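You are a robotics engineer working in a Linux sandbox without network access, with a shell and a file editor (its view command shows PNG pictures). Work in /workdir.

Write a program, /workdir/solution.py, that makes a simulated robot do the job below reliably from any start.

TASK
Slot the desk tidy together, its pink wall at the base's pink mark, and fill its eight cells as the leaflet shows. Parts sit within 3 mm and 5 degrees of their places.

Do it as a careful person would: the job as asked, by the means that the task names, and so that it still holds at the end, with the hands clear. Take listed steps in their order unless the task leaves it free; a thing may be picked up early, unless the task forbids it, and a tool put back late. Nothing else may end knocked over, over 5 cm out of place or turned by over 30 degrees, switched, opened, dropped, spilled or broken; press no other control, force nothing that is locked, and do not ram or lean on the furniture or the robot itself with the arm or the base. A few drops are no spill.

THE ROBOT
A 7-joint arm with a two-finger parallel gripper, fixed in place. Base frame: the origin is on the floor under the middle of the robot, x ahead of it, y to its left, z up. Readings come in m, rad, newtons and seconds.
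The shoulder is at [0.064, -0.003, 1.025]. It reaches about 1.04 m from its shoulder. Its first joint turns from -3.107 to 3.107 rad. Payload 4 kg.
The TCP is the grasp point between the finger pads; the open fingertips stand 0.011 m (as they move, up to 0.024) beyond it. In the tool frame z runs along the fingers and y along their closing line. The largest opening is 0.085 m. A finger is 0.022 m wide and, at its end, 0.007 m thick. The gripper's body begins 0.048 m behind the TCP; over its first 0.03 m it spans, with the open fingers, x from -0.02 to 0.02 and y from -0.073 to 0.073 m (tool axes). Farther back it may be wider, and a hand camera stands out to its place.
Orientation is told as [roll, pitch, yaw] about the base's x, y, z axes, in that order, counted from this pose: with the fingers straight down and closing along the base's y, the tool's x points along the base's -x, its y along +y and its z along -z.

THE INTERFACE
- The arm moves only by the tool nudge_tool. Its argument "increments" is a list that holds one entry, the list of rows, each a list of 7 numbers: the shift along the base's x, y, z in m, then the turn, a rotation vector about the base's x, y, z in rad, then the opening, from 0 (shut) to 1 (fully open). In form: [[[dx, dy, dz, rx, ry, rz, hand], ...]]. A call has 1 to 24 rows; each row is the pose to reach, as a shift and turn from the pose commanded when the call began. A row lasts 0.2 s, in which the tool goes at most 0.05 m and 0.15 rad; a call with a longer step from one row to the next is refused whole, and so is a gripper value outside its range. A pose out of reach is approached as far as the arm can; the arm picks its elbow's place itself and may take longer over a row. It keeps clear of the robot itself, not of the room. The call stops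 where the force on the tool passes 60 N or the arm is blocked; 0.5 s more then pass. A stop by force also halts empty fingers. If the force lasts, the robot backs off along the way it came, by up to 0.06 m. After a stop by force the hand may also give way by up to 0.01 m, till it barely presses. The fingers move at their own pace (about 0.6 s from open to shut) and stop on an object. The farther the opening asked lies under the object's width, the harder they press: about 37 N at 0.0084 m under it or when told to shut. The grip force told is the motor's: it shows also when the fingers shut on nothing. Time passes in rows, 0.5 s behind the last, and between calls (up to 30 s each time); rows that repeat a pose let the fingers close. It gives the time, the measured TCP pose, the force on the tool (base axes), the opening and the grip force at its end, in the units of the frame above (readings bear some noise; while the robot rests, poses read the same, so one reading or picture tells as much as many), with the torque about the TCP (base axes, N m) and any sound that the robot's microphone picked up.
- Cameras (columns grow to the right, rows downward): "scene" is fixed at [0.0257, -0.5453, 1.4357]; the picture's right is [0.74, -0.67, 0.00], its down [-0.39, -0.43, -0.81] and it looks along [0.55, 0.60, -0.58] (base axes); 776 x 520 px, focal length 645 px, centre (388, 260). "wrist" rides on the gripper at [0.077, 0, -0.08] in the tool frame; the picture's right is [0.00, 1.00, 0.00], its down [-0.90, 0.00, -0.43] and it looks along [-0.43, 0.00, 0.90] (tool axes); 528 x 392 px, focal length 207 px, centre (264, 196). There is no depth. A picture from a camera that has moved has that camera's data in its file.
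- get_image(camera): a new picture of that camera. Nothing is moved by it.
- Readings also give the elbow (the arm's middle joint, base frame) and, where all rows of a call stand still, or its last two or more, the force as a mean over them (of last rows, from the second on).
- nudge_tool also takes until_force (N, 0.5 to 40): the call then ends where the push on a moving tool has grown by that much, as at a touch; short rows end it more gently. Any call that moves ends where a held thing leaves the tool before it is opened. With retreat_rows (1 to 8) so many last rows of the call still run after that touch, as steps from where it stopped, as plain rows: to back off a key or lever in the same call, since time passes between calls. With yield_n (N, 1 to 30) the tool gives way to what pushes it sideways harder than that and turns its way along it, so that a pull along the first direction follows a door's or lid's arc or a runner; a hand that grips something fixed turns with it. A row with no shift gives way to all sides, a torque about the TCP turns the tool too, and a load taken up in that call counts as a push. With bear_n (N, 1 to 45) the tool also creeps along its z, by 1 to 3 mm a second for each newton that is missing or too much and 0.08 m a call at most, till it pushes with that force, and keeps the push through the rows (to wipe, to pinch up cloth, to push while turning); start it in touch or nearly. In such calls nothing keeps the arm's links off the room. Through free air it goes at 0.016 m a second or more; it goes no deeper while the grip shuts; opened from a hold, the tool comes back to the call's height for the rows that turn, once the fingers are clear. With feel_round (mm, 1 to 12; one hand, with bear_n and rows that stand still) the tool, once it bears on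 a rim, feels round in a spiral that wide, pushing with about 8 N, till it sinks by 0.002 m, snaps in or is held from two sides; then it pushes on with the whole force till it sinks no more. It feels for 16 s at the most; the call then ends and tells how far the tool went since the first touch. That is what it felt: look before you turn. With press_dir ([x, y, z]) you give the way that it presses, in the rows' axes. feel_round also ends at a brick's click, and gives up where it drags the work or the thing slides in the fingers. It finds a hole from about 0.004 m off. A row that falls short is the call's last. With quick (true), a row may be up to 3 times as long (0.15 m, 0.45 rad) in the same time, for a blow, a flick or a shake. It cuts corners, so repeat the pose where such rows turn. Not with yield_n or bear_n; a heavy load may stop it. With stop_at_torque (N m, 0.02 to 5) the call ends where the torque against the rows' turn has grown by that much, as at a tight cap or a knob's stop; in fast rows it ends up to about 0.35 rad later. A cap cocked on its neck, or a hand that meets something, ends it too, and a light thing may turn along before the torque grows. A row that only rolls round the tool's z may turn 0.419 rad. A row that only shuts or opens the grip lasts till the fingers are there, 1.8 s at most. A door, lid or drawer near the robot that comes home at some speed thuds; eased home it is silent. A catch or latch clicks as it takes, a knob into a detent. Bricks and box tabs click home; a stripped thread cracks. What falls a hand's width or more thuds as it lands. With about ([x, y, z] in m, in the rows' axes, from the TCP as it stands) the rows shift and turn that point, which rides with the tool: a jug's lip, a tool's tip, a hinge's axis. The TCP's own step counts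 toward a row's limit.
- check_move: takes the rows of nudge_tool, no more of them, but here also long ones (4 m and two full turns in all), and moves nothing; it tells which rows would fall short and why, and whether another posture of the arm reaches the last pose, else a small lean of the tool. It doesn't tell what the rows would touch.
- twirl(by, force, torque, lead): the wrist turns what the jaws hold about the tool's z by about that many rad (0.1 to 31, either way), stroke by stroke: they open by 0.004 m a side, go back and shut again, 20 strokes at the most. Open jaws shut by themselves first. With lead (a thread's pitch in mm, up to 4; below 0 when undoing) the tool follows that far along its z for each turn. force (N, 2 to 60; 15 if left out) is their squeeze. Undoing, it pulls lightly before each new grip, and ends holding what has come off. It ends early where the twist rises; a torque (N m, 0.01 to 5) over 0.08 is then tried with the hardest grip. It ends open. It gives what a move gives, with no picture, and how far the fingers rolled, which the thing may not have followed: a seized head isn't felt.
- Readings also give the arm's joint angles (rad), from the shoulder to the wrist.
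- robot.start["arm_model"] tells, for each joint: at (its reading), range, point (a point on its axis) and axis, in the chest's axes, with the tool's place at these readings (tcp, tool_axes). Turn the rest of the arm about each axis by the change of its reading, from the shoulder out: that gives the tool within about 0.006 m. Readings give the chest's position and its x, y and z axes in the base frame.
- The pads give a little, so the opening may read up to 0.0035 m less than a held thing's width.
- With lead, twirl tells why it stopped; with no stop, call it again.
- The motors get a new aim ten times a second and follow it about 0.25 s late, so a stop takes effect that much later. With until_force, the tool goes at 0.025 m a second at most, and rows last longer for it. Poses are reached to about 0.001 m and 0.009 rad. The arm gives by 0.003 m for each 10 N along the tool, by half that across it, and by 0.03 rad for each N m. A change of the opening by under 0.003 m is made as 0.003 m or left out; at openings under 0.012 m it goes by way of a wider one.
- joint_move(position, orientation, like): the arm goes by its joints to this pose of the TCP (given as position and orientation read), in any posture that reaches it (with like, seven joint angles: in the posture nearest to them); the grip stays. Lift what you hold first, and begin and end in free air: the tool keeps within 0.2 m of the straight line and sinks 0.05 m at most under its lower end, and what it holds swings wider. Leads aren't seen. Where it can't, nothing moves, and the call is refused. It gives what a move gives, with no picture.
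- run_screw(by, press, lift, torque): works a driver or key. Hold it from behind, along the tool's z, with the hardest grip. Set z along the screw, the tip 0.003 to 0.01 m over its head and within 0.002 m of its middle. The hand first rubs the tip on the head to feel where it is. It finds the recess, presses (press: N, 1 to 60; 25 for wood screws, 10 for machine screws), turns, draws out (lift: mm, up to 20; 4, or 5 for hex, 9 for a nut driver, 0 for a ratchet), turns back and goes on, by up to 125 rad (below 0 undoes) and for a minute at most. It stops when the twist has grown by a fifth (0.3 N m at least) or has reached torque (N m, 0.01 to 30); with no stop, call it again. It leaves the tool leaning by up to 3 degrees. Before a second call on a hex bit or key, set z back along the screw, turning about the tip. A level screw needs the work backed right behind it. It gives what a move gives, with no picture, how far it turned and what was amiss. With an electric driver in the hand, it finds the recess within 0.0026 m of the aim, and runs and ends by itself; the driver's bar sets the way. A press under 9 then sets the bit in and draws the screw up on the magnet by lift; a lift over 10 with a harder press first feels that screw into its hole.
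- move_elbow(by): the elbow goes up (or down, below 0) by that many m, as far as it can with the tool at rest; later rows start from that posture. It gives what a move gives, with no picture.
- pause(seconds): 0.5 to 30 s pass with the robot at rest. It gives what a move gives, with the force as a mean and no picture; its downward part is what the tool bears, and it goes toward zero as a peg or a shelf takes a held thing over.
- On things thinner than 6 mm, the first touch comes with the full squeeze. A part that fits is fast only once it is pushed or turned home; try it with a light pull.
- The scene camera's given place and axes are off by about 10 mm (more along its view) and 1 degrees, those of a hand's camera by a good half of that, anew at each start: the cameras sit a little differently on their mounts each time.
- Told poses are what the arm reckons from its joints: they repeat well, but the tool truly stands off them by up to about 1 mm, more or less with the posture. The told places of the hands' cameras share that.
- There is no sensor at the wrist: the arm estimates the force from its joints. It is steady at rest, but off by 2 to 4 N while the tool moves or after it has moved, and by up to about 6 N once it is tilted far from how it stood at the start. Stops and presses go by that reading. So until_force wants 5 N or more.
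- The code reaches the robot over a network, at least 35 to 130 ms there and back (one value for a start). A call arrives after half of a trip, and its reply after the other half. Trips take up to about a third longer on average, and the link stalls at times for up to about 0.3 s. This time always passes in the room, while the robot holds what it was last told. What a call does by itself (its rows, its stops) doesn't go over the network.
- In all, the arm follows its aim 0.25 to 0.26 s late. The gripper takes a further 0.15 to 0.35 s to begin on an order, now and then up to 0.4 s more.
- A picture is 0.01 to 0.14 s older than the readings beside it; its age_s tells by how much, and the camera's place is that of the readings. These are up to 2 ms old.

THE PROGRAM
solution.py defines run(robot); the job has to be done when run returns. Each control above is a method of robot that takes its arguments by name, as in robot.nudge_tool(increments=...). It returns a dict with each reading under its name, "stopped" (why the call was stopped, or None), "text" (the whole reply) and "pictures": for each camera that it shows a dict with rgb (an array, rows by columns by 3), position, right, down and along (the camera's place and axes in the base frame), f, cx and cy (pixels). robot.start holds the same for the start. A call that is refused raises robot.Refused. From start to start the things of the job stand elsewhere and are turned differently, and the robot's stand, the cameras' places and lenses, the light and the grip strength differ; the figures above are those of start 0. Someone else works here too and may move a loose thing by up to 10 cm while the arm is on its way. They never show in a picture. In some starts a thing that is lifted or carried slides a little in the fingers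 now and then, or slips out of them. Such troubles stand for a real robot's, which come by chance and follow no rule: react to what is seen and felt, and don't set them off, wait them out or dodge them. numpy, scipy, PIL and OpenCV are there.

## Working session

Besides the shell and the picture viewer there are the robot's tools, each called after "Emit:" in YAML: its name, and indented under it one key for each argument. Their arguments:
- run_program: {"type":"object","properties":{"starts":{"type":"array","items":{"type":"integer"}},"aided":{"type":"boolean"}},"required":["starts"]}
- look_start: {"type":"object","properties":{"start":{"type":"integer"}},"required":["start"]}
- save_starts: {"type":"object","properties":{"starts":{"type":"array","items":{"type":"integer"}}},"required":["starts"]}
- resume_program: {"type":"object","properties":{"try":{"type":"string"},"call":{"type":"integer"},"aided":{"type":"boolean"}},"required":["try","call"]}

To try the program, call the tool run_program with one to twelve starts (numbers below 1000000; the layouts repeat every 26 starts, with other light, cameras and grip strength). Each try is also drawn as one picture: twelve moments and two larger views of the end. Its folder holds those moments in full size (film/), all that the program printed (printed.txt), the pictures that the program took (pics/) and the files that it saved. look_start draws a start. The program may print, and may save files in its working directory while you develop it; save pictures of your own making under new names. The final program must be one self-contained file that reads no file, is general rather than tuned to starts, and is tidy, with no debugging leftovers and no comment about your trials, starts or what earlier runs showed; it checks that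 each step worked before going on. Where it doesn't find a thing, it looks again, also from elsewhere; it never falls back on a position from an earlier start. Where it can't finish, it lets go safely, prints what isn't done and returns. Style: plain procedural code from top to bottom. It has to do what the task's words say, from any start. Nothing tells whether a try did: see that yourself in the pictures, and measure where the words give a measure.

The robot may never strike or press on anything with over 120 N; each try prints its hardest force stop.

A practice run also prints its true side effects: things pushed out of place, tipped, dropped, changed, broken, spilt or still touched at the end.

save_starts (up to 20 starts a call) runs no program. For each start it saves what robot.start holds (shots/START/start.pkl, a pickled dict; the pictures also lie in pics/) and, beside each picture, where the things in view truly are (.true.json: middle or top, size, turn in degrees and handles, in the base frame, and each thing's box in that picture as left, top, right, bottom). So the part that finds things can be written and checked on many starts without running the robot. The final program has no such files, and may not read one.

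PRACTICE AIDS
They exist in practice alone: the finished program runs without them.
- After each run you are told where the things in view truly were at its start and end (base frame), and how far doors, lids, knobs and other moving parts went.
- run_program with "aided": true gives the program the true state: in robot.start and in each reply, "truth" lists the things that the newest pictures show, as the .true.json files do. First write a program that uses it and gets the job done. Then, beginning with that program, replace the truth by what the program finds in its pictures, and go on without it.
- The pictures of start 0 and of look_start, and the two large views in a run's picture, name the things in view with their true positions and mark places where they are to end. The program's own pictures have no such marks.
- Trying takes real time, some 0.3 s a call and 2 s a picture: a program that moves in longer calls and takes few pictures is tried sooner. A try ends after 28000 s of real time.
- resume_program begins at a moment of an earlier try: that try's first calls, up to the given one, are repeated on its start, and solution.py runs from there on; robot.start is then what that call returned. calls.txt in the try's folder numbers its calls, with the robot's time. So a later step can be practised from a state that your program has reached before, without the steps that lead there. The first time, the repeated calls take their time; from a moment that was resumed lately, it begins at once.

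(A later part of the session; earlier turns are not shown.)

```bash
cd /workdir && cat src/e_find.py; cat dev.py; cat tail.py
```

```text
# ---------------------------------------------------------------- finding things

# Tool poses to look from: x and y from what is looked at, height, spin, lean and side.
CLOSE_LOOKS = [(-0.04, 0, 0.9, 0, 0, 0), (0, -0.02, 0.9, -80, 0, 0), (-0.03, 0.02, 0.9, -30, -15, 20),
               (-0.04, -0.03, 0.9, 20, 25, -20), (0, 0.02, 0.9, 80, 0, 0)]
ROUND_LOOKS = [(0, -0.04, 0.92, -80, 0, 0), (0.04, 0, 0.92, 0, 0, 0), (-0.14, 0, 0.92, 0, 20, 0),
               (0, 0.04, 0.92, 80, 0, 0)]
WIDE_LOOKS = [(-0.03, 0.22, 1.0, 20, 15, 0), (-0.16, 0.32, 1.02, 10, 0, 0), (-0.15, 0.02, 1.04, 0, 0, 0),
              (-0.16, -0.3, 1.02, -10, 0, 0), (-0.03, -0.38, 1.0, -10, 10, 0), (-0.03, -0.2, 1.0, -10, 10, 0)]
TABLE, MAT, BASE_TOP = 0.74, 0.746, 0.761
TIDY_SEEN = 0.4


def make_parts():
    """All parts in the leaflet's order, each with its seat in the base's frame."""
    parts = []
    for colour, height, x in (('pink', 40, -48), ('yellow', 52, 0), ('teal', 64, 48)):
        parts.append(make_long_wall(colour, height))
        parts[-1].seat = shift(x * MM, 0, 0) @ turn('z', 90)
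    for number, y in enumerate((0, 96, -96, 48, -48)):
        parts.append(make_cross_wall(number + 1))
        parts[-1].seat = shift(0, y * MM, 0)
    items = {one.colour: one for one in make_items()}
    for colour, x, y in (('green', 24, 72), ('orange', 24, 24), ('purple', 24, -24), ('blue', 24, -72),
                         ('black', -24, 24), ('red', -24, 72), ('yellow', -24, -24), ('teal', -24, -72)):
        parts.append(items[colour])
        parts[-1].seat = shift(x * MM, y * MM, 0)
    return parts


def make_scenery(w, middle, depth, length):
    """The mat, a slope that keeps the hand off what stands behind the mat, and the walls' racks."""
    mat = thing('mat', 'mat', 'wood', [block('wood', (-depth / 2, depth / 2), (-length / 2, length / 2), (-6, 0))])
    slope = thing('slope', 'slope', 'wood', [piece('wood', [(depth / 2 + x, y, z) for y in (-900, 900)
                                                            for x, z in ((-45, -100), (400, -100), (400, 640))])])
    mat.pose = slope.pose = middle
    scenery = [mat, slope]
    for one in known(w):
        if one.is_wall:
            ends, height = ((-45, 45), 22) if one.kind == 'long' else ((-31, 41), 16)
            scenery.append(thing('rack', 'rack', 'wood', [block('wood', ends, (-11.5, 11.5), (0, height))]))
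            scenery[-1].pose = shift(*one.pose[:2, 3], w.mat) @ turn('z', heading(one.pose[:, 0]))
    return scenery


def lookouts(w, spot, looks):
    """The tool poses for these looks at a spot, as far as the arm gets to them."""
    tools = [raised(w, tool_pose((spot[0] + x, spot[1] + y, height), *angles)) for x, y, height, *angles in looks]
    return [tool for tool in tools if strain(tool) < np.inf]


def look_from(w, tools):
    views = []
    for tool in tools:
        travel(w, tool)
        views.append(look(w))
    return views


def spot_base(w):
    """Looks for the base from high up, from one place after another."""
    for x, y in ((0, 0), (0.06, -0.15), (0.06, 0.15), (-0.1, -0.3), (-0.1, 0.3)):
        views = look_from(w, [shift(x, y, 0) @ HOME])
        w.offset = w.offsets[-1]
        if find_base(w, views, w.base, BASE_TOP) > 0.4:
            w.base.pose = shift(*w.base.pose[:2, 3], BASE_TOP) @ turn('z', heading(w.base.pose[:, 0]))
            return views
    raise Setback('the base was not found')


def get_bearings(w):
    """Finds the base, learns from it how the camera sits and sees colours, and finds all the parts."""
    swing_home(w)
    w.mount, w.balance = MOUNT, np.ones(3)
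    views = spot_base(w)
    balance_colours(w, views, w.base)
    for place in CLOSE_LOOKS:
        views += look_from(w, lookouts(w, w.base.pose[:, 3], [place]))
        calibrate(w, views, w.base, (12, 8, 4, 3, 2))
    balance_colours(w, views, w.base)
    wide = look_from(w, lookouts(w, w.base.pose[:, 3], WIDE_LOOKS))
    w.offset = np.mean(w.offsets, axis=0)
    if calibrate(w, views + wide, w.base, (6, 4, 3, 2, 2)) < 0.4:
        raise Setback('the camera could not be calibrated on the base')
    w.table, w.mat = TABLE + w.base.pose[2, 3] - BASE_TOP, MAT + w.base.pose[2, 3] - BASE_TOP
    w.scenery = make_scenery(w, *find_mat(w, views[:1] + wide))
    locate(w, views[:1] + wide, 0.2, any_pose=False)
    w.scenery = make_scenery(w, *find_mat(w, views[:1] + wide))
    w.base.placed = True


def overlaps(w, one):
    """Whether the thing's core reaches into the table or into another thing."""
    core = apply(one.pose, one.middle + np.linspace(0, 0.7, 5)[:, None, None] * (one.corners - one.middle))
    for other in known(w, one):
        heights = apply(inverse(other.pose), core.reshape(-1, 3)) @ other.planes[:, :3].T + other.planes[:, 3]
        if (np.maximum.reduceat(heights, other.firsts, axis=1) < 0).mean(0).sum() > (0.3 if one.is_wall else 0.1):
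            return True
    return core[..., 2].min() < w.table - 3 * MM


def best_free(w, one, results):
    """The best rated of the poses in which no other thing is in its place: (rating, pose)."""
    best = (0.0, None)
    for rating, one.pose in results:
        if rating > best[0] and not overlaps(w, one):
            best = (rating, one.pose)
    one.pose = None
    return best


def locate(w, views, least, any_pose):
    """Searches the views for all things whose place isn't known, and takes what is rated well enough."""
    for _, group in itertools.groupby([o for o in w.things if o.pose is None], lambda o: (o.kind, o.colour)):
        group = list(group)
        starts = guesses(w, views, group[0], known(w), 2 + 2 * len(group))
        starts += [w.base.pose @ o.seat for o in group if o.moves]
        starts += [o.last_seen for o in group if o.last_seen is not None]
        if any_pose and group[0].kind == 'cross':
            starts += guesses_by_notches(w, views, group[0], known(w))
        results = search(w, views, group[0], known(w), starts)
        for one in group:
            rating, place = best_free(w, one, results)
            for enough in (0.55, 0.55) if one.is_wall else (0.4,):
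                if any_pose and rating < enough:
                    hunted = best_free(w, one, hunt(w, views, one, known(w)))
                    rating, place = hunted if hunted[0] > 1.3 * rating else (rating, place)
            one.pose = place if rating > least else None
            if not any_pose and one.pose is None:
                one.last_seen = w.base.pose if place is None else place
        places = sorted((o.pose for o in group if o.pose is not None),
                        key=lambda p: np.linalg.norm(p[:3, 3] - w.base.pose[:3, 3]))
        for one, place in itertools.zip_longest(group, places):
            one.pose = place


def notice_moved(w, views):
    """Forgets the places of the loose things that the views don't show there any more, and gives these things."""
    seen = [(one, *coverage(w, nearest_views(w, views, one, len(views)), one, known(w, one)))
            for one in known(w) if not one.placed and one.doubts < 3]
    moved = [one for one, share, pixels in seen if pixels > 300 and share < 0.25]
    for one in moved:
        one.doubts += 1
        forget(one)
    return moved


def survey(w, one):
    """Looks for a lost thing: round about where it was, then all over the table, never twice from the same places."""
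    move(w, upright_path(w, w.aim)[1:])
    set_opening(w, FULL_OPENING)
    aside, views = w.random.uniform(-0.025, 0.025, 4), []
    for centre, looks, least in ((one.last_seen, ROUND_LOOKS, 0.35), (w.base.pose, WIDE_LOOKS, 0.2)):
        if centre is not None and one.pose is None:
            views += look_from(w, lookouts(w, centre[:, 3] + aside, looks))
            refit_tidy(w, views)
            notice_moved(w, views)
            locate(w, views, least, any_pose=True)
    one.last_seen = None
    if one.pose is None:
        raise Setback(f'the {one.name} is not found')


def move_tidy(w, place):
    """Takes the base, with all that is on it, to be at this pose."""
    motion = place @ inverse(w.base.pose)
    for one in w.things:
        if one.placed:
            one.pose = motion @ one.pose


def refit_tidy(w, views, spans=(8, 5, 3, 2)):
    """Follows the base and the parts on it, which may have been pushed a little. Gives the share of borders found."""
    frame = [one for one in w.things if one.placed and one.kind not in ('box', 'tube')]
    copies = [imagine(one) for one in frame]
    share = fit(w, views, copies, known(w, *frame), slack_of(3, 3, 0.1, yaw=1.5), spans, w.base.pose)
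    if share > TIDY_SEEN:
        move_tidy(w, copies[0].pose)
    return share


def refind_tidy(w, views):
    """Follows the base and the parts on it however far they have been pushed, by the long walls if there are any."""
    before, walls = w.base.pose, [one for one in w.things if one.placed and one.kind == 'long']
    marks = [apply(one.seat, one.corners) for one in walls] or [p.corners for p in w.base.pieces[1:]]
    evidence = layer(w, views, [one.colour for one in walls] or ('hole', 'pink'), before[2, 3] + 0.03 * bool(walls))
    yaws, tried = heading(before[:, 0]) + np.arange(-45, 46, 3), []
    for guess in [before] + propose(evidence, marks, shift(0, 0, before[2, 3]), yaws, 4, 0.004):
        move_tidy(w, guess)
        tried.append((refit_tidy(w, views, (12, 8, 5, 3, 2, 2)), w.base.pose))
    share, place = max(tried, key=lambda t: t[0])
    move_tidy(w, place if share > TIDY_SEEN else before)


def refit_held_item(w, view):
    """Finds how the item sits in the fingers. It is taken to have slid only as far as that fits the picture better."""
    one, tool, best = w.held, tool_of(w, view), (0.0, 0.0, None)
    for favour, slack, slides in (
            (1.5, slack_of(0.5, 0.3, 0.5, 0.3, 0.3, 0.5), [(0, 0, 0)]),
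            (1.3, slack_of(0.7, 0.3, 3, 0.3, 0.4, 0.6), [(0, 0, 0), (0, 5, 0), (0, 10, 0)]),
            (1.0, slack_of(3, 0.3, 3, 0.3, 4, 0.6), [(0, 0, 0), (6, 0, 0), (-6, 0, 0), (0, 4, 7), (0, 4, -7)])):
        starts = [tool @ shift(x * MM, 0, z * MM) @ turn('y', pivot) @ inverse(w.grip) for x, z, pivot in slides]
        rating = best_fit(w, [view], one, known(w, one), starts, slack, (10, 6, 4, 3, 2), tool)
        best = max((favour * rating, rating, one.pose), best, key=lambda b: b[0])
    _, rating, one.pose = best
    return rating


def refit_held_wall(w, view):
    """Finds how the wall sits in the fingers. It is seen edge on, with a step in brightness at each crease."""
    one, eye, pinch, hand = w.held, camera_of(w, view)[:3, 3], w.grip[:3, 3], make_hand(0.012)
    hand.pose, rays = tool_of(w, view), apply(one.pose, one.creases) - eye
    creases = one.creases[cast([one, hand], eye, unit(rays))[0] > np.linalg.norm(rays, axis=1) - 0.001]
    steps = np.linalg.norm(cv2.Sobel(cv2.blur(np.log(shade(w, view, 'rgb') + 40), (5, 1)), -1, 0, 1, ksize=1), axis=2)
    steps = (steps / (cv2.dilate(steps, np.ones((5, 1))) + 0.05)) ** 2
    along, down, pivot = np.mgrid[-3.5:3.6:0.25, -2:10:1 / 3, -7:7.1:0.25].reshape(3, -1)
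    turns = Rotation.from_rotvec(np.outer(np.radians(pivot), (0, 1, 0))).as_matrix()
    slides = np.column_stack([along, 0 * along, -down]) * MM
    spots = (creases - pinch) @ turns.transpose(0, 2, 1) + pinch + slides[:, None]
    evidence = sample(steps, project(w, view, apply(one.pose, spots)))
    doubt = np.minimum((along / 0.8) ** 2 + (down / 0.6) ** 2 + (pivot / 0.25) ** 2,
                       13 + (along / 1.2) ** 2 + ((down - 4.5) / 2) ** 2 + (pivot / 3) ** 2)
    best = (12 * evidence.sum(1) - doubt).argmax()
    one.pose = one.pose @ pose(slides[best]) @ about(pinch, turn('y', pivot[best]))
    return evidence[best].sum() / max(len(creases), 1)


def refit_held(w, view):
    """Brings the grip up to date. Gives a rating."""
    rating = refit_held_wall(w, view) if w.held.is_wall else refit_held_item(w, view)
    if rating > 0.15:
        w.grip = inverse(w.held.pose) @ tool_of(w, view)
    return rating


def refit_loose(w, views, one):
    """Finds exactly where a thing rests whose place is roughly known. Gives a rating by the last view."""
    tried = []
    for one.pose in [one.pose, one.pose @ turn('z', 180)][:2 if one.kind == 'cross' else 1]:
        tried.append((settle(w, views, one, known(w, one), (10, 6, 4, 3, 2)), one.pose))
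    best = max(tried, key=lambda t: t[0])[1]
    return best_fit(w, views[-1:], one, known(w, one), [best], slack_of(0.3, 0.3, 0.3, 0.1, 0.1, 0.3), (2,))
import pickle,glob,time,sys,os
import numpy as np,cv2
np.set_printoptions(suppress=True,precision=2,linewidth=190)
SRC=''.join(open(f).read() for f in sorted(glob.glob('/workdir/src/*.py')))
open('/workdir/sol.py','w').write(SRC)
from sol import *
def truths(t): return t['things'] if isinstance(t,dict) else t
def load(d):
    L=pickle.load(open(d+'/log.pkl','rb'))
    V=[make_view(p,r['grip_width']) for c,p,r,t in L if c=='wrist']
    off=np.mean([v.told[:3,3]-l[2]['position'] for v,l in zip(V,[l for l in L if l[0]=='wrist'])],0)
    w=SimpleNamespace(offset=off,mount=MOUNT.copy(),balance=np.ones(3))
    T={}
    for l in L:
        for t in truths(l[3]): T[t['name']+(str(round(t['centre'][1],2)) if 'cross' in t['name'] else '')]=t
    return w,V,T
def draw(w,view,group,others=[],sc=2,span=2):
    im=np.clip(shade(w,view,'rgb'),0,255).astype(np.uint8); im=cv2.resize(im,None,fx=sc,fy=sc,interpolation=cv2.INTER_CUBIC)
    fr=cv2.resize(shade(w,view,'free'),None,fx=sc,fy=sc); im[(fr>0.2)&(fr<0.8)]=(255,255,0)
    for g in group:
        P,px,n,c=outline(w,view,[g],[o for o in group+others if o is not g])
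        if not len(P): continue
        o,s=find_edges(w,view,px,n,c,span)
        for q,oo,ss in zip(px,o,s):
            cv2.circle(im,tuple(np.round((q+.5)*sc-.5).astype(int).tolist()),1 if sc>2 else 0,(0,255,255) if ss>0.35 and abs(oo)<1 else (255,0,0),-1)
    return im
def save(ims,cols=2,name='v/m.png'):
    h=max(i.shape[0] for i in ims); wd=max(i.shape[1] for i in ims); W=np.zeros((h*((len(ims)+cols-1)//cols),wd*cols,3),np.uint8)
    for k,i in enumerate(ims): W[k//cols*h:k//cols*h+i.shape[0],k%cols*wd:k%cols*wd+i.shape[1]]=i
    cv2.imwrite('/workdir/'+name,W[...,::-1])
kit=make_items
def true_scene(T,P):
    S=[]; b=make_base(); b.pose=P; S.append(b)
    for c,h in (('pink',40),('yellow',52),('teal',64)):
        t=T[f'long {c} wall']; o=make_long_wall(c,h); o.pose=shift(*t['centre'][:2],0.755)@turn('z',90); S.append(o)
    for k,(n,t) in enumerate([(n,t) for n,t in T.items() if 'cross' in n]):
        o=make_cross_wall(k); o.pose=shift(*t['centre'][:2],0.746); S.append(o)
    for o in kit():
        t=[t for n,t in T.items() if n.split()[0]==o.colour and 'wall' not in n][0]; o.true=t
        if t['foot_top_z'][1]-t['foot_top_z'][0]<0.05:
            o.lying=True; o.pose=shift(*t['centre'])@turn('z',(t['yaw']+180 if o.kind=='box' else 180+(t['yaw']%180-90)))@turn('y',90)@shift(0,0,-o.top/2)
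        else: o.lying=False; o.pose=shift(*t['centre'])@turn('z',t['yaw'])@shift(0,0,-o.top/2)
        S.append(o)
    return S

def crop(w,v,o,oth,sc=5,half=45):
    c=project(w,v,apply(o.pose,o.middle)).astype(int); im=draw(w,v,[o],oth,sc=sc); im=np.pad(im,((half*sc,)*2,(half*sc,)*2,(0,0)))
    c=np.clip(c,0,[527,391]); return im[c[1]*sc:(c[1]+2*half)*sc,c[0]*sc:(c[0]+2*half)*sc]

def rec_of(d):
    d=glob.glob(f'/workdir/runs/{d:03d}_*')[0] if isinstance(d,int) else d
    R=pickle.load(open(d+'/rec.pkl','rb')); return d,[r for r in R if not isinstance(r[2],str)]
class Run:
    """Views and states of a recorded try."""
    def __init__(s,d,first=0):
        s.d,s.R=rec_of(d); s.first=first
    def pic(s,n,cam='wrist'):
        p=dict(s.R[n-s.first][2]['pictures'][cam]); F=sorted(glob.glob(f'{s.d}/pics/*_{cam}.png'),key=lambda f:int(os.path.basename(f).split('_')[0])); K=[k for k in s.looks() if cam in s.R[k-s.first][2]['pictures']]
        p['rgb']=cv2.imread(F[len(F)-len(K)+K.index(n)])[...,::-1].copy(); return p
    def view(s,n): return make_view(s.pic(n),s.R[n-s.first-1][2].get('grip_width',0.085))
    def looks(s): return [n+s.first for n,r in enumerate(s.R) if r[0]=='get_image']
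    def states(s): return sorted(int(os.path.basename(f)[1:-4]) for f in glob.glob(s.d+'/w*.pkl'))
    def w(s,n): return pickle.load(open(f'{s.d}/w{n}.pkl','rb'))
class Halt(Exception): pass
class Replay:
    Refused=KeyError
    def __init__(s,run,n=0): s.run=run; s.n=n; s.start=run.R[n-run.first][2]
    def __getattr__(s,name):
        def call(**kw):
            s.n+=1
            if s.n-s.run.first>=len(s.run.R): raise Halt('end of record')
            nm,_,r=s.run.R[s.n-s.run.first]
            if nm!=name: raise Halt(f'diverged at {s.n}: {name} for {nm}')
            r=dict(r)
            if name=='get_image': r['pictures']={kw['camera']:s.run.pic(s.n,kw['camera'])}
            return r
        return call
def byname(w,n): return [o for o in w.things if o.name.startswith(n)][0]
def wire(w,v,things,sc=3,im=None,col=(0,255,0)):
    im=cv2.resize(np.clip(v.rgb*w.balance*1.2,0,255).astype(np.uint8),None,fx=sc,fy=sc,interpolation=cv2.INTER_CUBIC) if im is None else im
    for o in things:
        for p in o.pieces:
            for q in project(w,v,apply(o.pose,p.corners)): cv2.circle(im,tuple(np.round((q+.5)*sc-.5).astype(int).tolist()),2,col,-1)
    return im
def cut(im,c,sc,hw,hh=None):
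    hh=hh or hw; im=np.pad(im,((hh*sc,)*2,(hw*sc,)*2,(0,0))); c=np.clip(np.array(c).astype(int),0,[527,391]); return im[c[1]*sc:(c[1]+2*hh)*sc,c[0]*sc:(c[0]+2*hw)*sc]
import sol
def replay(r,n,hook=None,fn=None):
    """Re-runs a recorded try from a saved state; hook(name,call,w,args,result) after each refit."""
    w=r.w(n); w.robot=Replay(r,n); old={}
    def wrap(name):
        f=old[name]=getattr(sol,name)
        def g(w,*a,**k):
            res=f(w,*a,**k)
            if hook: hook(name,w.robot.n,w,a,res)
            return res
        setattr(sol,name,g)
    for name in ('refit_held','refit_tidy','refit_loose','misfit'): wrap(name)
    try: (fn or sol.work)(w)
    except Halt as e: pass
    finally:
        for k,f in old.items(): setattr(sol,k,f)
    return w


# ======== development wrapper
import pickle as _pk, time as _tm, traceback as _tb, sys as _sys
np.set_printoptions(suppress=True, precision=1, linewidth=200)
_L = []; _W = [None]; _S = dict(n=0, truth={}, rec=[], depth=0)
def _log(*a):
    _L.append(f"{_S['n']:4d} " + ' ' * _S['depth'] + ' '.join(str(x) for x in a))
class _Rec:
    def __init__(s, robot): s._r = robot; s.start = robot.start; s.Refused = robot.Refused; _S['rec'].append(('start', {}, s._strip(robot.start)))
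    def _strip(s, r): return {k: ({c: {a: b for a, b in p.items() if a != 'rgb'} for c, p in v.items()} if k == 'pictures' else v) for k, v in r.items()}
    def __getattr__(s, name):
        def call(**kw):
            try: r = getattr(s._r, name)(**kw)
            except Exception as e:
                _log('REFUSED', name, e); _S['rec'].append((name, kw, str(e))); raise
            _S['n'] += 1; _S['rec'].append((name, kw, s._strip(r)))
            t = r.get('truth')
            if t: _S['truth'] = t['things'] if isinstance(t, dict) else t
            if r.get('stopped'): _log('STOP', r['stopped'][:150])
            for l in r.get('text', '').split('\n'):
                if l.split(':')[0] not in r and not l.startswith('joints allow') and name == 'nudge_tool' and not r.get('stopped'): _log('TEXT', l[:170])
            return r
        return call
def _true(one):
    if one is None or one.pose is None or not _S['truth']: return ''
    c = apply(one.pose, one.middle)
    T = [t for t in _S['truth'] if (('cross' in t['name']) if one.kind == 'cross' else one.colour in t['name'].split()[:2] and ('wall' in t['name']) == (one.kind == 'long'))]
    if not T: return 'notruth'
    t = min(T, key=lambda t: np.linalg.norm(c - t['centre']))
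    return f"err{(c - t['centre']) * 1000} tilt {tilt(one.pose[:3, 2]):.1f}/{t['tilt']} yaw {heading(one.pose[:, 0]):.1f}/{t['yaw']}"
def _six(m): v = untwist(m); return np.r_[v[:3] * 1000, np.degrees(v[3:])]
def _wrap(name, pre=None, post=None):
    if name not in globals(): return
    f = globals()[name]
    def g(*a, **k):
        keep = pre(*a, **k) if pre else None
        _S['depth'] += 1
        try: r = f(*a, **k)
        except Setback as e:
            if getattr(e, 'said', 0) == 0: _log('SETBACK', e); e.said = 1
            raise
        finally: _S['depth'] -= 1
        if post: post(r, keep, *a, **k)
        return r
    globals()[name] = g
def _save(w):
    r, w.robot = w.robot, None
    try: _pk.dump(w, open(f"w{_S['n']}.pkl", 'wb'))
    finally: w.robot = r
def _adv(w, one): _W[0] = w; _save(w); _log('== ADVANCE', one.name, 't', w.reply['clock'], 'cpu', round(_tm.process_time()))
def _drv(r, k, w, way, touch=None, **kw):
    e = _six(inverse(way[-1]) @ measured(w)); d = (measured(w)[:3, 3] - way[-1][:3, 3]) * 1000
    if touch or not r or np.abs(e[:3]).max() > 1.5 or np.abs(e[3:]).max() > 0.8:
        _log('drive', r, 'touch', touch, 'miss', d, e[3:], 'F', np.array(w.reply['contact_force']), 'w', w.reply['grip_width'], *(['J', np.array(w.reply['joint angles'])] if not r and not touch else []))
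def _pick(w, one, way):
    g = way.grip.tool
    _log('pick', one.name, 'at', way.start[:3, 3] * 1000, 'grip', g[:3, 3] * 1000, 'lean', round(tilt(-g[:3, 2])), 'spin', round(np.degrees(to_numbers(way.start @ way.grip.reach)[5])), 'open', way.grip.opening, 'seat' if way.action == 'seat' else (way.action, (way.goal[:3, 3] * 1000).round().tolist(), round(tilt(way.goal[:3, 2]))), 'handtilt', round(tilt(-(way.start @ way.grip.reach)[:3, 2])))
def _loc(r, k, w, *a, **kw):
    for o in k: _log('located', o.name, None if o.pose is None else apply(o.pose, o.middle) * 1000, _true(o))
def _mis(r, k, w, one):
    _log('misfit', one.name, round(r[0], 2), _six(inverse(r[1] @ pose(one.middle)) @ one.pose @ pose(one.middle)), _true(one))
_wrap('advance', _adv)
_wrap('drive', None, _drv)
_wrap('approach', _pick)
_wrap('press_home', lambda w, o: _log('PRESS', o.name))
_wrap('recover', lambda w: _log('RECOVER'))
_wrap('put_aside', lambda w: _log('ASIDE'))
_wrap('refind_tidy', lambda w, *a: w.base.pose, lambda r, k, w, *a: _log('refind', _six(inverse(k) @ w.base.pose)[[0, 1, 2, 5]]))
_wrap('survey', lambda w, one: _log('SURVEY', one.name))
_wrap('inspect_all', lambda w, p: (_save(w), _log('== INSPECT', len(p), 't', w.reply['clock'], 'cpu', round(_tm.process_time()))))
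_wrap('locate', lambda w, *a, **k: [o for o in w.things if o.pose is None], _loc)
for _n in ('search', 'hunt'): _wrap(_n, None, lambda r, k, w, v, one, *a, _n=_n: _log(_n, one.name, sorted([round(float(x[0]), 2) for x in r])[::-1][:8]))
for _n in ('slot_long_wall', 'slot_cross_wall', 'fill_cell'): _wrap(_n, None, lambda r, k, w, seat, *a, _n=_n: _log('insert' if r else 'NOT IN', round(height_over(w, w.base.pose @ seat) * 1000, 1)))
_wrap('calibrate', None, lambda r, k, w, v, *a: len(v) > 6 and _log('calibrate', len(v), round(r, 2), w.base.pose[:3, 3] * 1000, round(heading(w.base.pose[:, 0]), 2)))
_wrap('set_opening', None, lambda r, k, w, o, *a: (o == 0 or not r) and _log('grip', r, w.reply['grip_width'], w.reply['grasp_force']))
_wrap('refit_loose', lambda w, v, one: one.pose, lambda r, k, w, v, one: _log('loose', one.name, round(r, 2), _six(inverse(k) @ one.pose), _true(one)))
_wrap('refit_held', lambda w, *a: w.grip, lambda r, k, w, *a: _log('held', round(r, 2), _six(k @ inverse(w.grip)), _true(w.held)))
_wrap('refit_tidy', lambda w, *a: w.base.pose, lambda r, k, w, *a: _log('tidy', round(r, 2), _six(inverse(k) @ w.base.pose)[[0, 1, 2, 5]]))
_wrap('misfit', None, _mis)
_wrap('best_fit', None, lambda r, k, w, v, one, o, st, sl, *a: _sys._getframe(2).f_code.co_name == 'inspect' and _log('inspect', one.name, round(r, 2)))
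_wrap('coverage', None, lambda r, k, w, v, one, *a: _sys._getframe(2).f_code.co_name in ('<listcomp>', 'notice_moved') and r[1] > 300 and r[0] < 0.5 and _log('LOWCOVER', one.name, round(r[0], 2), round(r[1])))
exec(_EXTRA)
_run = run
def run(robot):
    try:
        if _RESUME:
            w = _pk.loads(__import__('base64').b64decode(_RESUME[1])); _S['n'] = _RESUME[0]; [vars(w).setdefault(k, []) for k in ('ignored', 'reserved')]; [vars(o).setdefault(k, 0) for o in w.things for k in ('presses', 'misses')]; w.random = np.random.default_rng(0); w.caution = 1; [vars(o).setdefault('notches', make_cross_wall(0).notches) for o in w.things if o.kind == 'cross']; [vars(o).setdefault('edges', q.edges) for o, q in zip(w.things[1:9], make_parts())]; [vars(r).update(vars(thing('rack','rack','wood',[block('wood',(-31,41),(-11.5,11.5),(0,16))])) | dict(pose=r.pose)) for r in w.scenery[5:]]; w.scenery[1] = make_scenery(w, w.scenery[0].pose, *(2000 * w.scenery[0].corners.max(0)[:2]))[1]; w.robot = _Rec(robot); work(w); attempt(w, recover)
        else: _run(_Rec(robot))
    except BaseException:
        _log(_tb.format_exc()); print("CRASH", _L[-1][-200:] if "SystemExit" not in _L[-1] else "")
    finally:
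        open('log.txt', 'w').write('\n'.join(_L) + '\n'); _pk.dump(_S['rec'], open('rec.pkl', 'wb'))
```

```bash
cd /workdir && cat src/f_steps.py src/d_motion.py; ls runs/043_start621/pics | head -50; cat runs/043_start621/printed.txt
```

```text
# ---------------------------------------------------------------- handling

MOST_MOVES = 30


def confirm(w, views, one):
    """Checks in a new view that the thing and its neighbours are still in their places."""
    views.append(look(w))
    expected = one.pose
    if refit_loose(w, views, one) < 0.2 or not is_near(expected, one.pose, 0.012, 0.3):
        forget(one)
    moved = notice_moved(w, views[-1:]) if one.pose is not None else [one]
    if moved:
        raise Setback(f'the {moved[0].name} is not where it was')


def close_on(w, grip):
    """Shuts the fingers. A wall that they tip up needs a lift to lie flat between them."""
    if set_opening(w, 0, grip):
        return True
    low = w.aim
    if w.reply['grip_width'] > grip.width:
        drive(w, [drawn_in(shift(0, 0, 0.045) @ low)], touch=20, step=0.005)
        if set_opening(w, 0, grip):
            return True
        drive(w, [low], touch=7)
    set_opening(w, grip.opening)
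    return False


def approach(w, one, way):
    """Brings the hand just over the thing, looking on the way. Gives the poses from there down to the grip."""
    one.pose, grip, views = way.start, way.grip, []
    closing = (one.pose @ grip.reach)[:3, 1]
    slant = ((0, 0, 1) - closing[2] * closing) / (1 - closing[2] ** 2)
    rise = apply(one.pose, one.corners)[:, 2].max() + 0.012 - lowest(one.pose @ grip.reach, load_of(w))

    def above(height):
        return drawn_in(pose(slant * height) @ one.pose @ grip.reach)

    move(w, upright_path(w, w.aim)[1:])
    w.opening = grip.opening
    hover(w, shift(0, 0, 0.04) @ above(rise))
    confirm(w, views, one)
    move(w, [above(rise)])
    confirm(w, views, one)
    return above(rise), above(rise - 0.004), above(0)


def pick(w, one, way):
    """Takes the thing."""
    over, *down = approach(w, one, way)
    if not (drive(w, down, touch=9) and close_on(w, way.grip)):
        one.misses += 1
        drive(w, [over])
        forget(one)
        raise Setback(f'the fingers did not get hold of the {one.name}')
    w.held, w.way, w.grip = one, way, way.grip.tool


def push(w, one, way):
    """Pushes a fallen wall along with the shut fingers. Where it ends has to be seen."""
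    _, *down = approach(w, one, way)
    goal = way.goal @ inverse(way.start) @ one.pose
    if drive(w, down, touch=9):
        drive(w, [goal @ way.grip.tool], touch=9)
        one.pose = measured(w) @ inverse(way.grip.tool)
        drive(w, [one.pose @ way.grip.reach])
    forget(one)


def release(w, opening):
    one, w.held = w.held, None
    one.pose = measured(w) @ inverse(w.grip)
    set_opening(w, opening)


def height_over(w, place):
    """How far the held thing is above a pose."""
    return (measured(w) @ inverse(w.grip))[2, 3] - place[2, 3]


def check_held(w):
    """Looks how the held thing sits in the fingers, and gives the view."""
    view = look(w)
    if refit_held(w, view) < 0.15:
        raise Setback(f'the {w.held.name} has shifted in the fingers')
    return view


def line_up(w, *goals):
    """Brings the held part over the tidy and to some poses in the base's frame, with a look before each."""
    hover(w, w.base.pose @ goals[0] @ w.grip)
    for goal in goals:
        if refit_tidy(w, [check_held(w)]) < TIDY_SEEN:
            raise Setback('the tidy is not where it was')
        move(w, [drawn_in(w.base.pose @ goal @ w.grip)], touch=9)


def slot_long_wall(w, seat, wiggle):
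    """Leans the wall so that one edge of its tabs finds the slots, draws it home and rights it."""
    slots, from_edge = pose(seat[:3, 3]), pose((3 * MM, 0, 9 * MM), seat[:3, :3])

    def leaning(x, y, z, lean):
        return slots @ shift(x * MM, y * MM, z * MM) @ turn('y', -lean) @ from_edge

    def follow(*stations):
        drive(w, [w.base.pose @ leaning(*s) @ w.grip for s in stations], touch=18, step=0.003)
        return height_over(w, w.base.pose @ seat)

    line_up(w, leaning(0, 0, 35, 16), leaning(0, 0, 8, 16), leaning(0, 0, 4, 16))
    follow((0, 0, -2.3, 16), (-2, 1.2 * wiggle, -2.8, 16), (-4, -1.2 * wiggle, -3.2, 16), (-5.5, 0, -3.6, 16))
    return follow((-4.5, 0, -4.5, 11), (-4, 0, -6, 6)) < 0.007 and follow((-3.5, 0, -8, 2), (-3, 0, -10.5, 0)) < 0.005


def slot_cross_wall(w, seat, wiggle):
    """Lowers the wall in a zigzag until its notches have found the long walls, and on as far as the fingers can."""
    def follow(*stations, **manner):
        drive(w, [w.base.pose @ shift(x * MM, 0, z * MM) @ seat @ w.grip for x, z in stations], **manner)
        return height_over(w, w.base.pose @ seat) / MM

    line_up(w, *(shift(0, 0, z * MM) @ seat for z in (60, 46, 43)))
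    top, sway, short = follow((0, 31), touch=7, step=0.003), 2.5 * wiggle, short_of_seat(w.held, w.grip) / MM
    zigzag = [(x, top - down) for down, x in enumerate((sway, -sway, sway / 2, 0, 0), 1)]
    if follow(*zigzag, step=0.0015) > top - 3:
        return False
    return follow((0, short or -2), touch=10, step=0.004) < short + 4


def fill_cell(w, seat, _wiggle):
    """Lowers the item straight into its cell until it stands."""
    line_up(w, *(shift(0, 0, z * MM) @ seat for z in (70, 66)))
    drive(w, [w.base.pose @ shift(0, 0, -0.003) @ seat @ w.grip], touch=7, step=0.005)
    return height_over(w, w.base.pose @ seat) < 0.008


def review(w, one):
    """Takes the hand away from the part in the tidy and looks how it sits."""
    move(w, upright_path(w, w.aim)[1:])
    set_opening(w, FULL_OPENING)
    crosswise = min(lookouts(w, one.pose[:, 3], ROUND_LOOKS), key=lambda tool: abs(tool[:3, 0] @ w.aim[:3, 0]))
    views = [look(w)] + look_from(w, [crosswise])
    refit_tidy(w, views)
    inspect(w, views, one, 0.75 if one.seatings < 3 else 1)


def put_in(w, one, seat):
    """Brings the held part into its seat and lets go of it there."""
    insert = {'long': slot_long_wall, 'cross': slot_cross_wall}.get(one.kind, fill_cell)
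    if not any(insert(w, seat, wiggle) for wiggle in (1, 1.8, -1.4)):
        raise Setback(f'the {one.name} does not go in')
    release(w, slight_opening(one))
    one.seatings += 1
    review(w, one)


def is_stuck(w, one):
    """Whether it is a cross wall that has found its notches but not gone home."""
    seat = w.base.pose @ one.seat
    rise = one.pose[2, 3] - seat[2, 3]
    return one.kind == 'cross' and rise < 0.03 and is_near(shift(0, 0, rise) @ seat, one.pose, 0.006, 0.15)


def press_home(w, one):
    """Presses a cross wall down with one fingertip on either side of the middle long wall."""
    one.presses += 1
    edge, opening = w.base.pose @ one.seat @ one.top_edge, 0.04
    tool = min((edge @ tool_pose((0, 0, -0.002), spin) @ shift(0, 0, -fingertip(opening)) for spin in (90, -90)),
               key=strain)
    move(w, upright_path(w, w.aim)[1:])
    w.opening = opening
    travel(w, shift(0, 0, 0.04) @ tool)
    drive(w, [tool], touch=10 + 5 * one.presses, step=0.005)
    review(w, one)


def lower(w, goal):
    """Lowers the held thing from above a pose until it touches. Gives how far it stays above that pose."""
    hover(w, goal @ w.grip)
    drive(w, upright_path(w, shift(0, 0, -0.008) @ goal @ w.grip)[::-1], touch=7, step=0.005)
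    return height_over(w, goal)


def set_down(w, one, goal):
    """Sets the held thing down in this pose. A wall that isn't stood upright will come to rest by itself."""
    flops = one.is_wall and tilt(goal[:3, 2]) > 30
    hover(w, goal @ w.grip)
    if not flops:
        check_held(w)
    if lower(w, goal) > 0.012:
        raise Setback(f'something is in the way of the {one.name}')
    release(w, w.way.grip.opening)
    one.pose = goal
    if flops:
        forget(one)


def put_aside(w):
    """Sets the held thing down however it hangs in the fingers, well inside the mat in case it falls over."""
    one, rest = w.held, pose(rotation=w.way.goal[:3, :3])
    one.pose = measured(w) @ inverse(w.grip)
    places = [(cost + 8 * ramp(beyond_mat(w, apply(p, one.middle)), -0.09, -0.03), p)
              for cost, p in mat_places(w, one, rest)]
    _, goal = best_station(w, one, places, w.grip, w.way.grip.opening, obstacles_of(w, one), 0.012)
    lower(w, w.way.start if goal is None else goal)
    release(w, w.way.grip.opening)
    forget(one)


# ---------------------------------------------------------------- the job

def misfit(w, one):
    """How far the thing is from its seat, as a share of the 3 mm or 5 degrees allowed, and that seat."""
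    seat = max((seat for _, seat in seats_of(w, one)), key=lambda seat: np.trace(seat[:3, :3].T @ one.pose[:3, :3]))
    miss = untwist(inverse(seat @ pose(one.middle)) @ one.pose @ pose(one.middle))
    angle = np.degrees(np.linalg.norm(miss[3:5] if one.kind == 'tube' else miss[3:]))
    return max(np.linalg.norm(miss[:3] * (1, 1, 0.6)) / 0.003, angle / 5), seat


def inspect(w, views, one, allowed):
    """Measures a part that should be in its seat, and counts it as placed if it is."""
    starts = [one.pose, misfit(w, one)[1]]
    if best_fit(w, views, one, known(w, one), starts, slack_of(3, 3, 3, 3, 3, 3), (8, 5, 3, 2)) < 0.15:
        forget(one)
        raise Setback(f'the {one.name} is not seen in its place')
    share, seat = misfit(w, one)
    one.placed = share < allowed
    if one.placed and one.is_wall:
        one.pose = seat
        for slot in w.base.pieces:
            if slot.colour == 'hole' and abs(slot.corners[:, 0].mean() - one.seat[0, 3]) < 0.01:
                slot.colour = 'wood'


def inspect_all(w, parts):
    """Looks at the tidy from all sides and measures these parts."""
    move(w, upright_path(w, w.aim)[1:])
    set_opening(w, FULL_OPENING)
    views = look_from(w, lookouts(w, w.base.pose[:, 3], ROUND_LOOKS))
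    refit_tidy(w, views)
    for one in parts:
        inspect(w, views, one, 1)


def advance(w, one):
    """Makes one move that brings the part nearer to its seat."""
    one.moves += 1
    lost = [other for other in w.things if other.pose is None and (other is one or other.last_seen is not None)]
    if lost:
        survey(w, lost[0])
        if one.pose is not None and misfit(w, one)[0] < 0.75:
            inspect_all(w, [one])
        return
    if is_stuck(w, one) and one.presses < 3:
        press_home(w, one)
        return
    twin = stand_in(w, one)
    one.pose, twin.pose = twin.pose, one.pose
    moved, way = plan_next(w, one)
    if not way:
        if misfit(w, one)[0] < 1.5:
            inspect_all(w, [one])
        if not one.placed:
            forget(one)
            raise Setback(f'there is no room to take the {one.name}')
    elif way.action == 'push':
        push(w, one, way)
    elif way.action == 'seat':
        seat = inverse(w.base.pose) @ way.goal
        pick(w, one, way)
        put_in(w, one, seat)
    else:
        pick(w, moved, way)
        set_down(w, moved, way.goal)


def recover(w):
    """Gets the hand up and away, looks what has been pushed, and sets down what is held."""
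    if drive(w, upright_path(w, w.aim, 0.08)[1:]) or lowest(measured(w), load_of(w)) > ceiling(w) + 0.05:
        swing_home(w)
    if w.base.placed:
        refind_tidy(w, [look(w)])
    if w.held:
        put_aside(w)


def attempt(w, step, *arguments):
    """Takes a step; after a setback it says what went wrong, and recovers."""
    for _ in range(4):
        try:
            step(w, *arguments)
            return
        except (Setback, w.robot.Refused) as setback:
            print(f'Setback: {setback}.')
            step, arguments = recover, ()


def work(w):
    """Puts the parts in, in their order, until a last look shows them all in place or one of them can't be done."""
    while not w.held:
        if not next_part(w):
            attempt(w, inspect_all, w.things[1:])
        one = next_part(w)
        if not one or one is w.base or one.moves >= MOST_MOVES:
            return
        attempt(w, advance, one)


def run(robot):
    base = make_base()
    w = SimpleNamespace(robot=robot, reply=robot.start, opening=FULL_OPENING, held=None, way=None, grip=None,
                        offset=np.zeros(3), offsets=[], table=TABLE, mat=MAT, scenery=[], ignored=[], reserved=[],
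                        caution=1, base=base, things=[base] + make_parts(), random=np.random.default_rng(0))
    w.aim = measured(w)
    for _ in range(3):
        if not base.placed:
            attempt(w, get_bearings)
    work(w)
    attempt(w, recover)
    undone = [one.name for one in w.things[1:] if not one.placed]
    print('Not in place: ' + ', '.join(undone) + '.' if undone else 'The desk tidy is put together and filled.')


# ---------------------------------------------------------------- moving

HOME = tool_pose((0.52, 0.1, 1.08), 0)
ELBOW_UP = [0.2, 0.5, 0, 1.3, 0, 1.3, 0]
FINGERS_DOWN = np.diag([-1, 1, -1])


class Setback(Exception):
    """A step didn't work; the message says how."""


def measured(w):
    return pose(w.reply['position'], Rotation.from_euler('xyz', w.reply['orientation']).as_matrix() @ FINGERS_DOWN)


def rows_for(w, poses):
    return [[[*map(float, p[:3, 3] - w.aim[:3, 3]), *map(float, untwist(p @ inverse(w.aim))[3:]),
              float(w.opening / FULL_OPENING)] for p in poses]]


def forget(one):
    one.last_seen, one.pose, one.placed = one.pose, None, False


def least_width(grip):
    return grip.width - max(0.004, 0.14 * grip.width)


def check_grip(w):
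    if w.held and w.reply['grip_width'] < least_width(w.way.grip):
        lost, w.held = w.held, None
        lost.pose = measured(w) @ inverse(w.grip)
        forget(lost)
        raise Setback(f'the {lost.name} slipped out of the fingers')


def drive(w, waypoints, touch=None, step=0.035):
    """Goes through the poses in straight lines, until a touch of so many N. Tells whether it got there."""
    poses = [p for a, b in zip([w.aim] + waypoints, waypoints) for p in between(a, b, step)]
    guard = {'until_force': touch} if touch else {}
    for k in range(0, len(poses), 22):
        batch = poses[k:k + 22]
        w.reply = w.robot.nudge_tool(increments=rows_for(w, batch + batch[-1:]), **guard)
        arrived = not w.reply['stopped'] and is_near(batch[-1], measured(w), 0.02, 0.08)
        w.aim = batch[-1] if arrived else measured(w)
        check_grip(w)
        if not arrived:
            return False
    return True


def move(w, waypoints, touch=None):
    """A move through free air. What it misses of the last pose is made up for."""
    arrived = drive(w, waypoints, touch)
    if arrived and not is_near(waypoints[-1], measured(w), 0.0015, 0.015):
        w.aim = measured(w)
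        arrived = drive(w, waypoints[-1:], touch)
    if not arrived:
        raise Setback('the arm stopped short')
    w.aim = w.aim @ twist(0.3 * untwist(inverse(w.aim) @ measured(w)))


def set_opening(w, opening, grip=None):
    """Moves the fingers and waits for them. Tells whether they came to the opening, or to the width of the grip."""
    w.opening = opening
    low, high = (least_width(grip), grip.width + 0.0025) if grip else (opening - 0.003, opening + 0.003)
    for _ in range(3):
        w.reply = w.robot.nudge_tool(increments=rows_for(w, [w.aim] * 2))
        if low < w.reply['grip_width'] < high:
            return True
    return False


def swing_home(w):
    """Goes by the joints, high above the table, into the posture with the elbow up."""
    w.reply = w.robot.joint_move(position=HOME[:3, 3].tolist(), like=ELBOW_UP,
                                 orientation=Rotation.from_matrix(HOME[:3, :3] @ FINGERS_DOWN).as_euler('xyz').tolist())
    w.aim = measured(w)


def load_of(w):
    """The held thing's corners in the tool's frame."""
    return apply(inverse(w.grip), w.held.corners) if w.held else np.zeros((0, 3))


def upright_path(w, tool, more=0.0):
    """From the pose straight up until the hand and its load are above everything."""
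    rise = raised(w, tool, load_of(w))[2, 3] - tool[2, 3] + more
    return [drawn_in(shift(0, 0, z) @ tool) for z in np.linspace(0, rise, int(rise / 0.03) + 2)]


def travel(w, goal):
    """Goes up, across above everything, and down to the pose."""
    up, down = upright_path(w, w.aim), upright_path(w, goal)[::-1]
    across = [raised(w, p, load_of(w)) for p in between(up[-1], down[0], 0.034)]
    move(w, up[1:] + across + down[1:])


def hover(w, tool):
    """Goes to where the hand and its load are above everything, straight over the pose."""
    travel(w, raised(w, tool, load_of(w)))


def look(w):
    view = make_view(w.robot.get_image(camera='wrist')['pictures']['wrist'], w.reply['grip_width'])
    w.offsets.append(view.told[:3, 3] - w.reply['position'])
    if w.held:
        w.held.pose = tool_of(w, view) @ inverse(w.grip)
    return view
000_scene.json
000_scene.png
000_wrist.json
000_wrist.png
004_wrist.json
004_wrist.png
007_wrist.json
007_wrist.png
009_wrist.json
009_wrist.png
012_wrist.json
012_wrist.png
014_wrist.json
014_wrist.png
017_wrist.json
017_wrist.png
019_wrist.json
019_wrist.png
022_wrist.json
022_wrist.png
024_wrist.json
024_wrist.png
027_wrist.json
027_wrist.png
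029_wrist.json
029_wrist.png
031_wrist.json
031_wrist.png
036_wrist.json
036_wrist.png
039_wrist.json
039_wrist.png
042_wrist.json
042_wrist.png
044_wrist.json
044_wrist.png
047_wrist.json
047_wrist.png
049_wrist.json
049_wrist.png
052_wrist.json
052_wrist.png
054_wrist.json
054_wrist.png
056_wrist.json
056_wrist.png
059_wrist.json
059_wrist.png
064_wrist.json
064_wrist.png
Setback: the cross wall 1 is not found.
Setback: the cross wall 2 is not found.
Setback: the cross wall 3 is not found.
Setback: the cross wall 4 is not found.
Setback: the cross wall 5 is not found.
Setback: the purple tube is not found.
Setback: the pink wall is not where it was.
Setback: there is no room to take the pink wall.
Setback: there is no room to take the pink wall.
Setback: there is no room to take the pink wall.
Setback: there is no room to take the pink wall.
Setback: there is no room to take the pink wall.
Setback: there is no room to take the pink wall.
Setback: there is no room to take the pink wall.
Setback: there is no room to take the pink wall.
Setback: there is no room to take the pink wall.
Setback: there is no room to take the pink wall.
Not in place: pink wall, yellow wall, teal wall, cross wall 1, cross wall 2, cross wall 3, cross wall 4, cross wall 5, green bottle, orange box, purple tube, blue box, black box, red pot, yellow pot, teal stick.
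```

```bash
cd /workdir && python -c "
import cv2,numpy as np
F=['004','007','009','012','019','024']
I=[cv2.imread(f'runs/043_start621/pics/{f}_wrist.png') for f in F]
cv2.imwrite('v/m.png',np.vstack([np.hstack(I[:3]),np.hstack(I[3:])]))
"; cat runs/043_start621/pics/004_wrist.json; ls shots/794 shots/794/* | head; cat src/a_shapes.py | sed -n 100,258p
```

```text
{"position": [0.5969, 0.099, 1.1585], "right": [-0.0021, -1.0, -0.0017], "down": [-0.9016, 0.0011, 0.4326], "along": [-0.4326, 0.0024, -0.9016], "f": 207.1, "cx": 264.0, "cy": 196.0, "age_s": 0.121}shots/794/start.pkl

shots/794:
pics
start.pkl

shots/794/pics:
000_scene.json
000_scene.png
000_scene.true.json
def board(colour, shape):
    return piece(colour, [(x, y, z) for x, z in shape for y in (-3, 3)])


def thing(name, kind, colour, pieces, **more):
    corners = np.vstack([p.corners for p in pieces])
    middle = (corners.min(0) + corners.max(0)) / 2
    return SimpleNamespace(name=name, kind=kind, colour=colour, pieces=pieces, corners=corners, middle=middle,
                           radius=np.linalg.norm(corners - middle, axis=1).max(), top=corners[:, 2].max(),
                           planes=np.vstack([p.planes for p in pieces]),
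                           firsts=np.cumsum([0] + [len(p.planes) for p in pieces[:-1]]),
                           hull=piece(colour, corners / MM).planes, is_wall=kind in ('long', 'cross'),
                           pose=None, last_seen=None, seat=None, placed=False,
                           moves=0, misses=0, seatings=0, presses=0, doubts=0, **more)


def make_base():
    """Origin in the middle of the top face, the pink mark towards -x."""
    slots = [block('hole', (x - 3.25, x + 3.25), (y - 12.4, y + 12.4), (0, 0.02))
             for x in (-48, 0, 48) for y in (-72, 72)]
    return thing('base', 'base', 'wood', [block('wood', (-68, 68), (-120, 120), (-15, 0)),
                                          block('pink', (-67.5, -60.5), (-30, 30), (0, 0.02))] + slots)


def make_wall(name, kind, colour, shapes, creases, top_edge, **more):
    """The creases are the corners of its outline. An edge's frame lies on the middle of that edge, with z outwards."""
    half = max(x for x, _ in creases) * MM
    ends = [shift(side * half, 0, apply(top_edge, np.array([side * half, 0, 0]))[2] / 2) @ turn('y', side * 90)
            for side in (-1, 1)]
    return thing(name, kind, colour, [board(colour, shape) for shape in shapes], width=6 * MM,
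                 creases=np.array([(x, 0, z) for x, z in creases]) * MM, top_edge=top_edge,
                 edges=np.array([top_edge, turn('x', 180)] + ends), **more)


def make_long_wall(colour, height):
    """Origin in the middle of the edge that rests on the base, x along the wall."""
    half = height / 2
    ends = [-108] + [x + side for x in (-96, -48, 0, 48, 96) for side in (-3.35, 3.35)] + [108]
    strip = [(-108, 0), (108, 0), (108, half), (-108, half)]
    teeth = [[(a, half), (b, half), (b, height - 2.5), (b - 2.5, height), (a + 2.5, height), (a, height - 2.5)]
             for a, b in zip(ends[::2], ends[1::2])]
    tabs = [[(x - 12, 0), (x + 12, 0), (x + 12, -7.5), (x + 10.5, -9), (x - 10.5, -9), (x - 12, -7.5)]
            for x in (-72, 72)]
    creases = [corner for corner in sum(teeth, strip) if corner not in strip[2:]]
    return make_wall(colour + ' wall', 'long', colour, [strip] + teeth + tabs, creases, shift(0, 0, height * MM))


def make_cross_wall(number):
    """Origin in the middle of the lower edge, the tall end towards +x."""
    ends = [-60, -51.35, -44.65, -3.35, 3.35, 44.65, 51.35, 60]
    shapes = [[(a, foot), (b, foot), (b, 52 + b / 4), (a, 52 + a / 4)]
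              for a, b, foot in zip(ends, ends[1:], (0, 20, 0, 26, 0, 32, 0))]
    notches = [[(a, 0), (b, 0), (b, foot), (a, foot)] for a, b, foot in zip(ends[1::2], ends[2::2], (20, 26, 32))]
    return make_wall(f'cross wall {number}', 'cross', 'white', shapes, [(60, 0), (60, 67), (-60, 37), (-60, 0)],
                     shift(0, 0, 52 * MM) @ turn('y', -14), notches=[board('hole', n).corners for n in notches])


def make_box(name, height):
    """Origin in the middle of the foot, as for all items."""
    colour = name.split()[0]
    ends = (0, 0.22 * height, 0.3 * height, height)
    pieces = [block(c, (-18, 18), (-18, 18), z) for c, z in zip((colour, 'white', colour), zip(ends, ends[1:]))]
    return thing(name, 'box', colour, pieces, width=36 * MM, body=height * MM)


def make_tube(name, width, ends, spout=()):
    """A round item whose bands are by turns white and coloured; the last one is a little wider."""
    colour, r = name.split()[0], width / 2
    pieces = [drum('white', (r - 2, 0), (r - 0.5, 2), (r - 0.5, ends[0]))]
    for band, low, high in zip(itertools.cycle((colour, 'white')), ends, ends[1:]):
        radius = r if high == ends[-1] else r - 0.4
        pieces.append(drum(band, (radius, low), (radius, high)))
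    pieces += [drum(colour, *rings) for rings in spout]
    return thing(name, 'tube', colour, pieces, width=width * MM, body=ends[-1] * MM)


def make_items():
    return [make_tube('green bottle', 36, (5.5, 15, 20, 80, 85), [((10.5, 85), (10.5, 102)), ((3.5, 102), (2, 115))]),
            make_box('orange box', 100),
            make_tube('purple tube', 36, (5.5, 15, 20, 75.5, 81, 100)),
            make_box('blue box', 94),
            make_tube('red pot', 36, (5.5, 10.5, 14.5, 49.3, 54.7, 72)),
            make_box('black box', 72),
            make_tube('yellow pot', 36, (5.5, 10.5, 14.5, 49.3, 54.7, 72)),
            make_tube('teal stick', 33, (5.5, 10.5, 14.5, 45.5, 51, 82))]


def fingertip(opening):
    """How far the fingertips stand beyond the TCP."""
    return np.sqrt(0.0575 ** 2 - (opening / 2 - 0.0057) ** 2) - 0.033


def make_hand(opening):
    """The fingers and the hand in the tool frame, for an opening in m."""
    h, tip = opening / MM / 2, fingertip(opening) / MM
    knuckle = (55.5 + h * 0.153, -64 - h * 0.54)
    pieces = []
    for s in (-1, 1):
        pieces.append(block('hand', (-11, 11), (s * h, s * (h + 7)), (tip - 37.5, tip)))
        pieces.append(block('hand', (-7.5, 7.5), (s * h, s * (h + 13.5)), (tip - 40, tip - 6)))
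        pieces.append(piece('hand', [(u, s * (h + y), tip - z) for x, y, z in (
            (7.5, 0, 37), (7.5, 13.5, 37), (13.5, 27, 45), (13.5, 32, 49), (13.5, 32, 58), (13.5, 0, 58))
            for u in (-x, x)]))
        for x, a, b in ((13.5, (h + 25, tip - 52), knuckle), (19.5, (h + 7.5, tip - 45), (13.2, -77.5))):
            pieces.append(piece('hand', [(u, s * (y + dy), z + dz) for u in (-x, x) for y, z in (a, b)
                                         for dy, dz in ((-7, 0), (7, 0), (0, -7), (0, 7))]))
    pieces.append(block('hand', (-30, 30), (-43, 43), (-90, -60)))
    return thing('hand', 'hand', 'hand', pieces)


def points_on(pieces, spacing):
    """Points all over and through some pieces."""
    lines = np.vstack([np.linspace(a, b, int(np.linalg.norm(b - a) / spacing) + 2)
                       for part in pieces for a, b in itertools.combinations(part.corners, 2)])
    spread = np.unique(np.round(lines / spacing / 1.5), axis=0, return_index=True)[1]
    return np.vstack([part.corners for part in pieces] + [lines[spread]])


@functools.lru_cache
def hand_points(opening):
    """Points all over the fingers, and over the wrist and the camera with some room to spare."""
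    bulk = [drum('hand', (48, -80), (55, -130), (55, -340)), block('hand', (-66, -35), (-28, 28), (-133, -67)),
            block('hand', (30, 111), (-30, 30), (-128, -67)), block('hand', (0, 93), (-53, 53), (-178, -122))]
    return np.vstack([points_on(make_hand(opening).pieces, 4 * MM), points_on(bulk, 14 * MM)])


def clearance(w, points, obstacles):
    """How far at least the points are from the obstacles, up to 3 cm. Room above table and mat counts more."""
    gap = min(0.03, 2.5 * (points[:, 2].min() - w.table))
    for one in obstacles:
        local = apply(inverse(one.pose), points)
        near = local[((local > one.corners.min(0) - gap) & (local < one.corners.max(0) + gap)).all(1)]
        if len(near):
            outside = (near @ one.hull[:, :3].T + one.hull[:, 3]).max(1).min()
            gap = min(gap, 2.5 * outside if one.kind == 'mat' else outside)
        if gap < 0:
            break
    return gap


def cast(things, origin, rays):
    """For each unit ray: how far it goes, and the colour that it meets first."""
    depth, colours = np.full(len(rays), np.inf), np.full(len(rays), '', object)
    for one in things:
        centre = apply(one.pose, one.middle) - origin
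        near = np.flatnonzero(centre @ centre - (rays @ centre) ** 2 < one.radius ** 2)
        if not len(near):
            continue
        height = one.planes[:, :3] @ apply(inverse(one.pose), origin) + one.planes[:, 3]
        rate = rays[near] @ (one.pose[:3, :3] @ one.planes[:, :3].T) + 1e-12
        crossing = -height / rate
        enter = np.maximum.reduceat(np.where(rate < 0, crossing, 0), one.firsts, axis=1)
        leave = np.minimum.reduceat(np.where(rate > 0, crossing, np.inf), one.firsts, axis=1)
        enter[enter >= leave] = np.inf
        first, hit = enter.argmin(1), enter.min(1)
        nearer = hit < depth[near]
        depth[near[nearer]] = hit[nearer]
        colours[near[nearer]] = np.array([p.colour for p in one.pieces], object)[first[nearer]]
    return depth, colours
```

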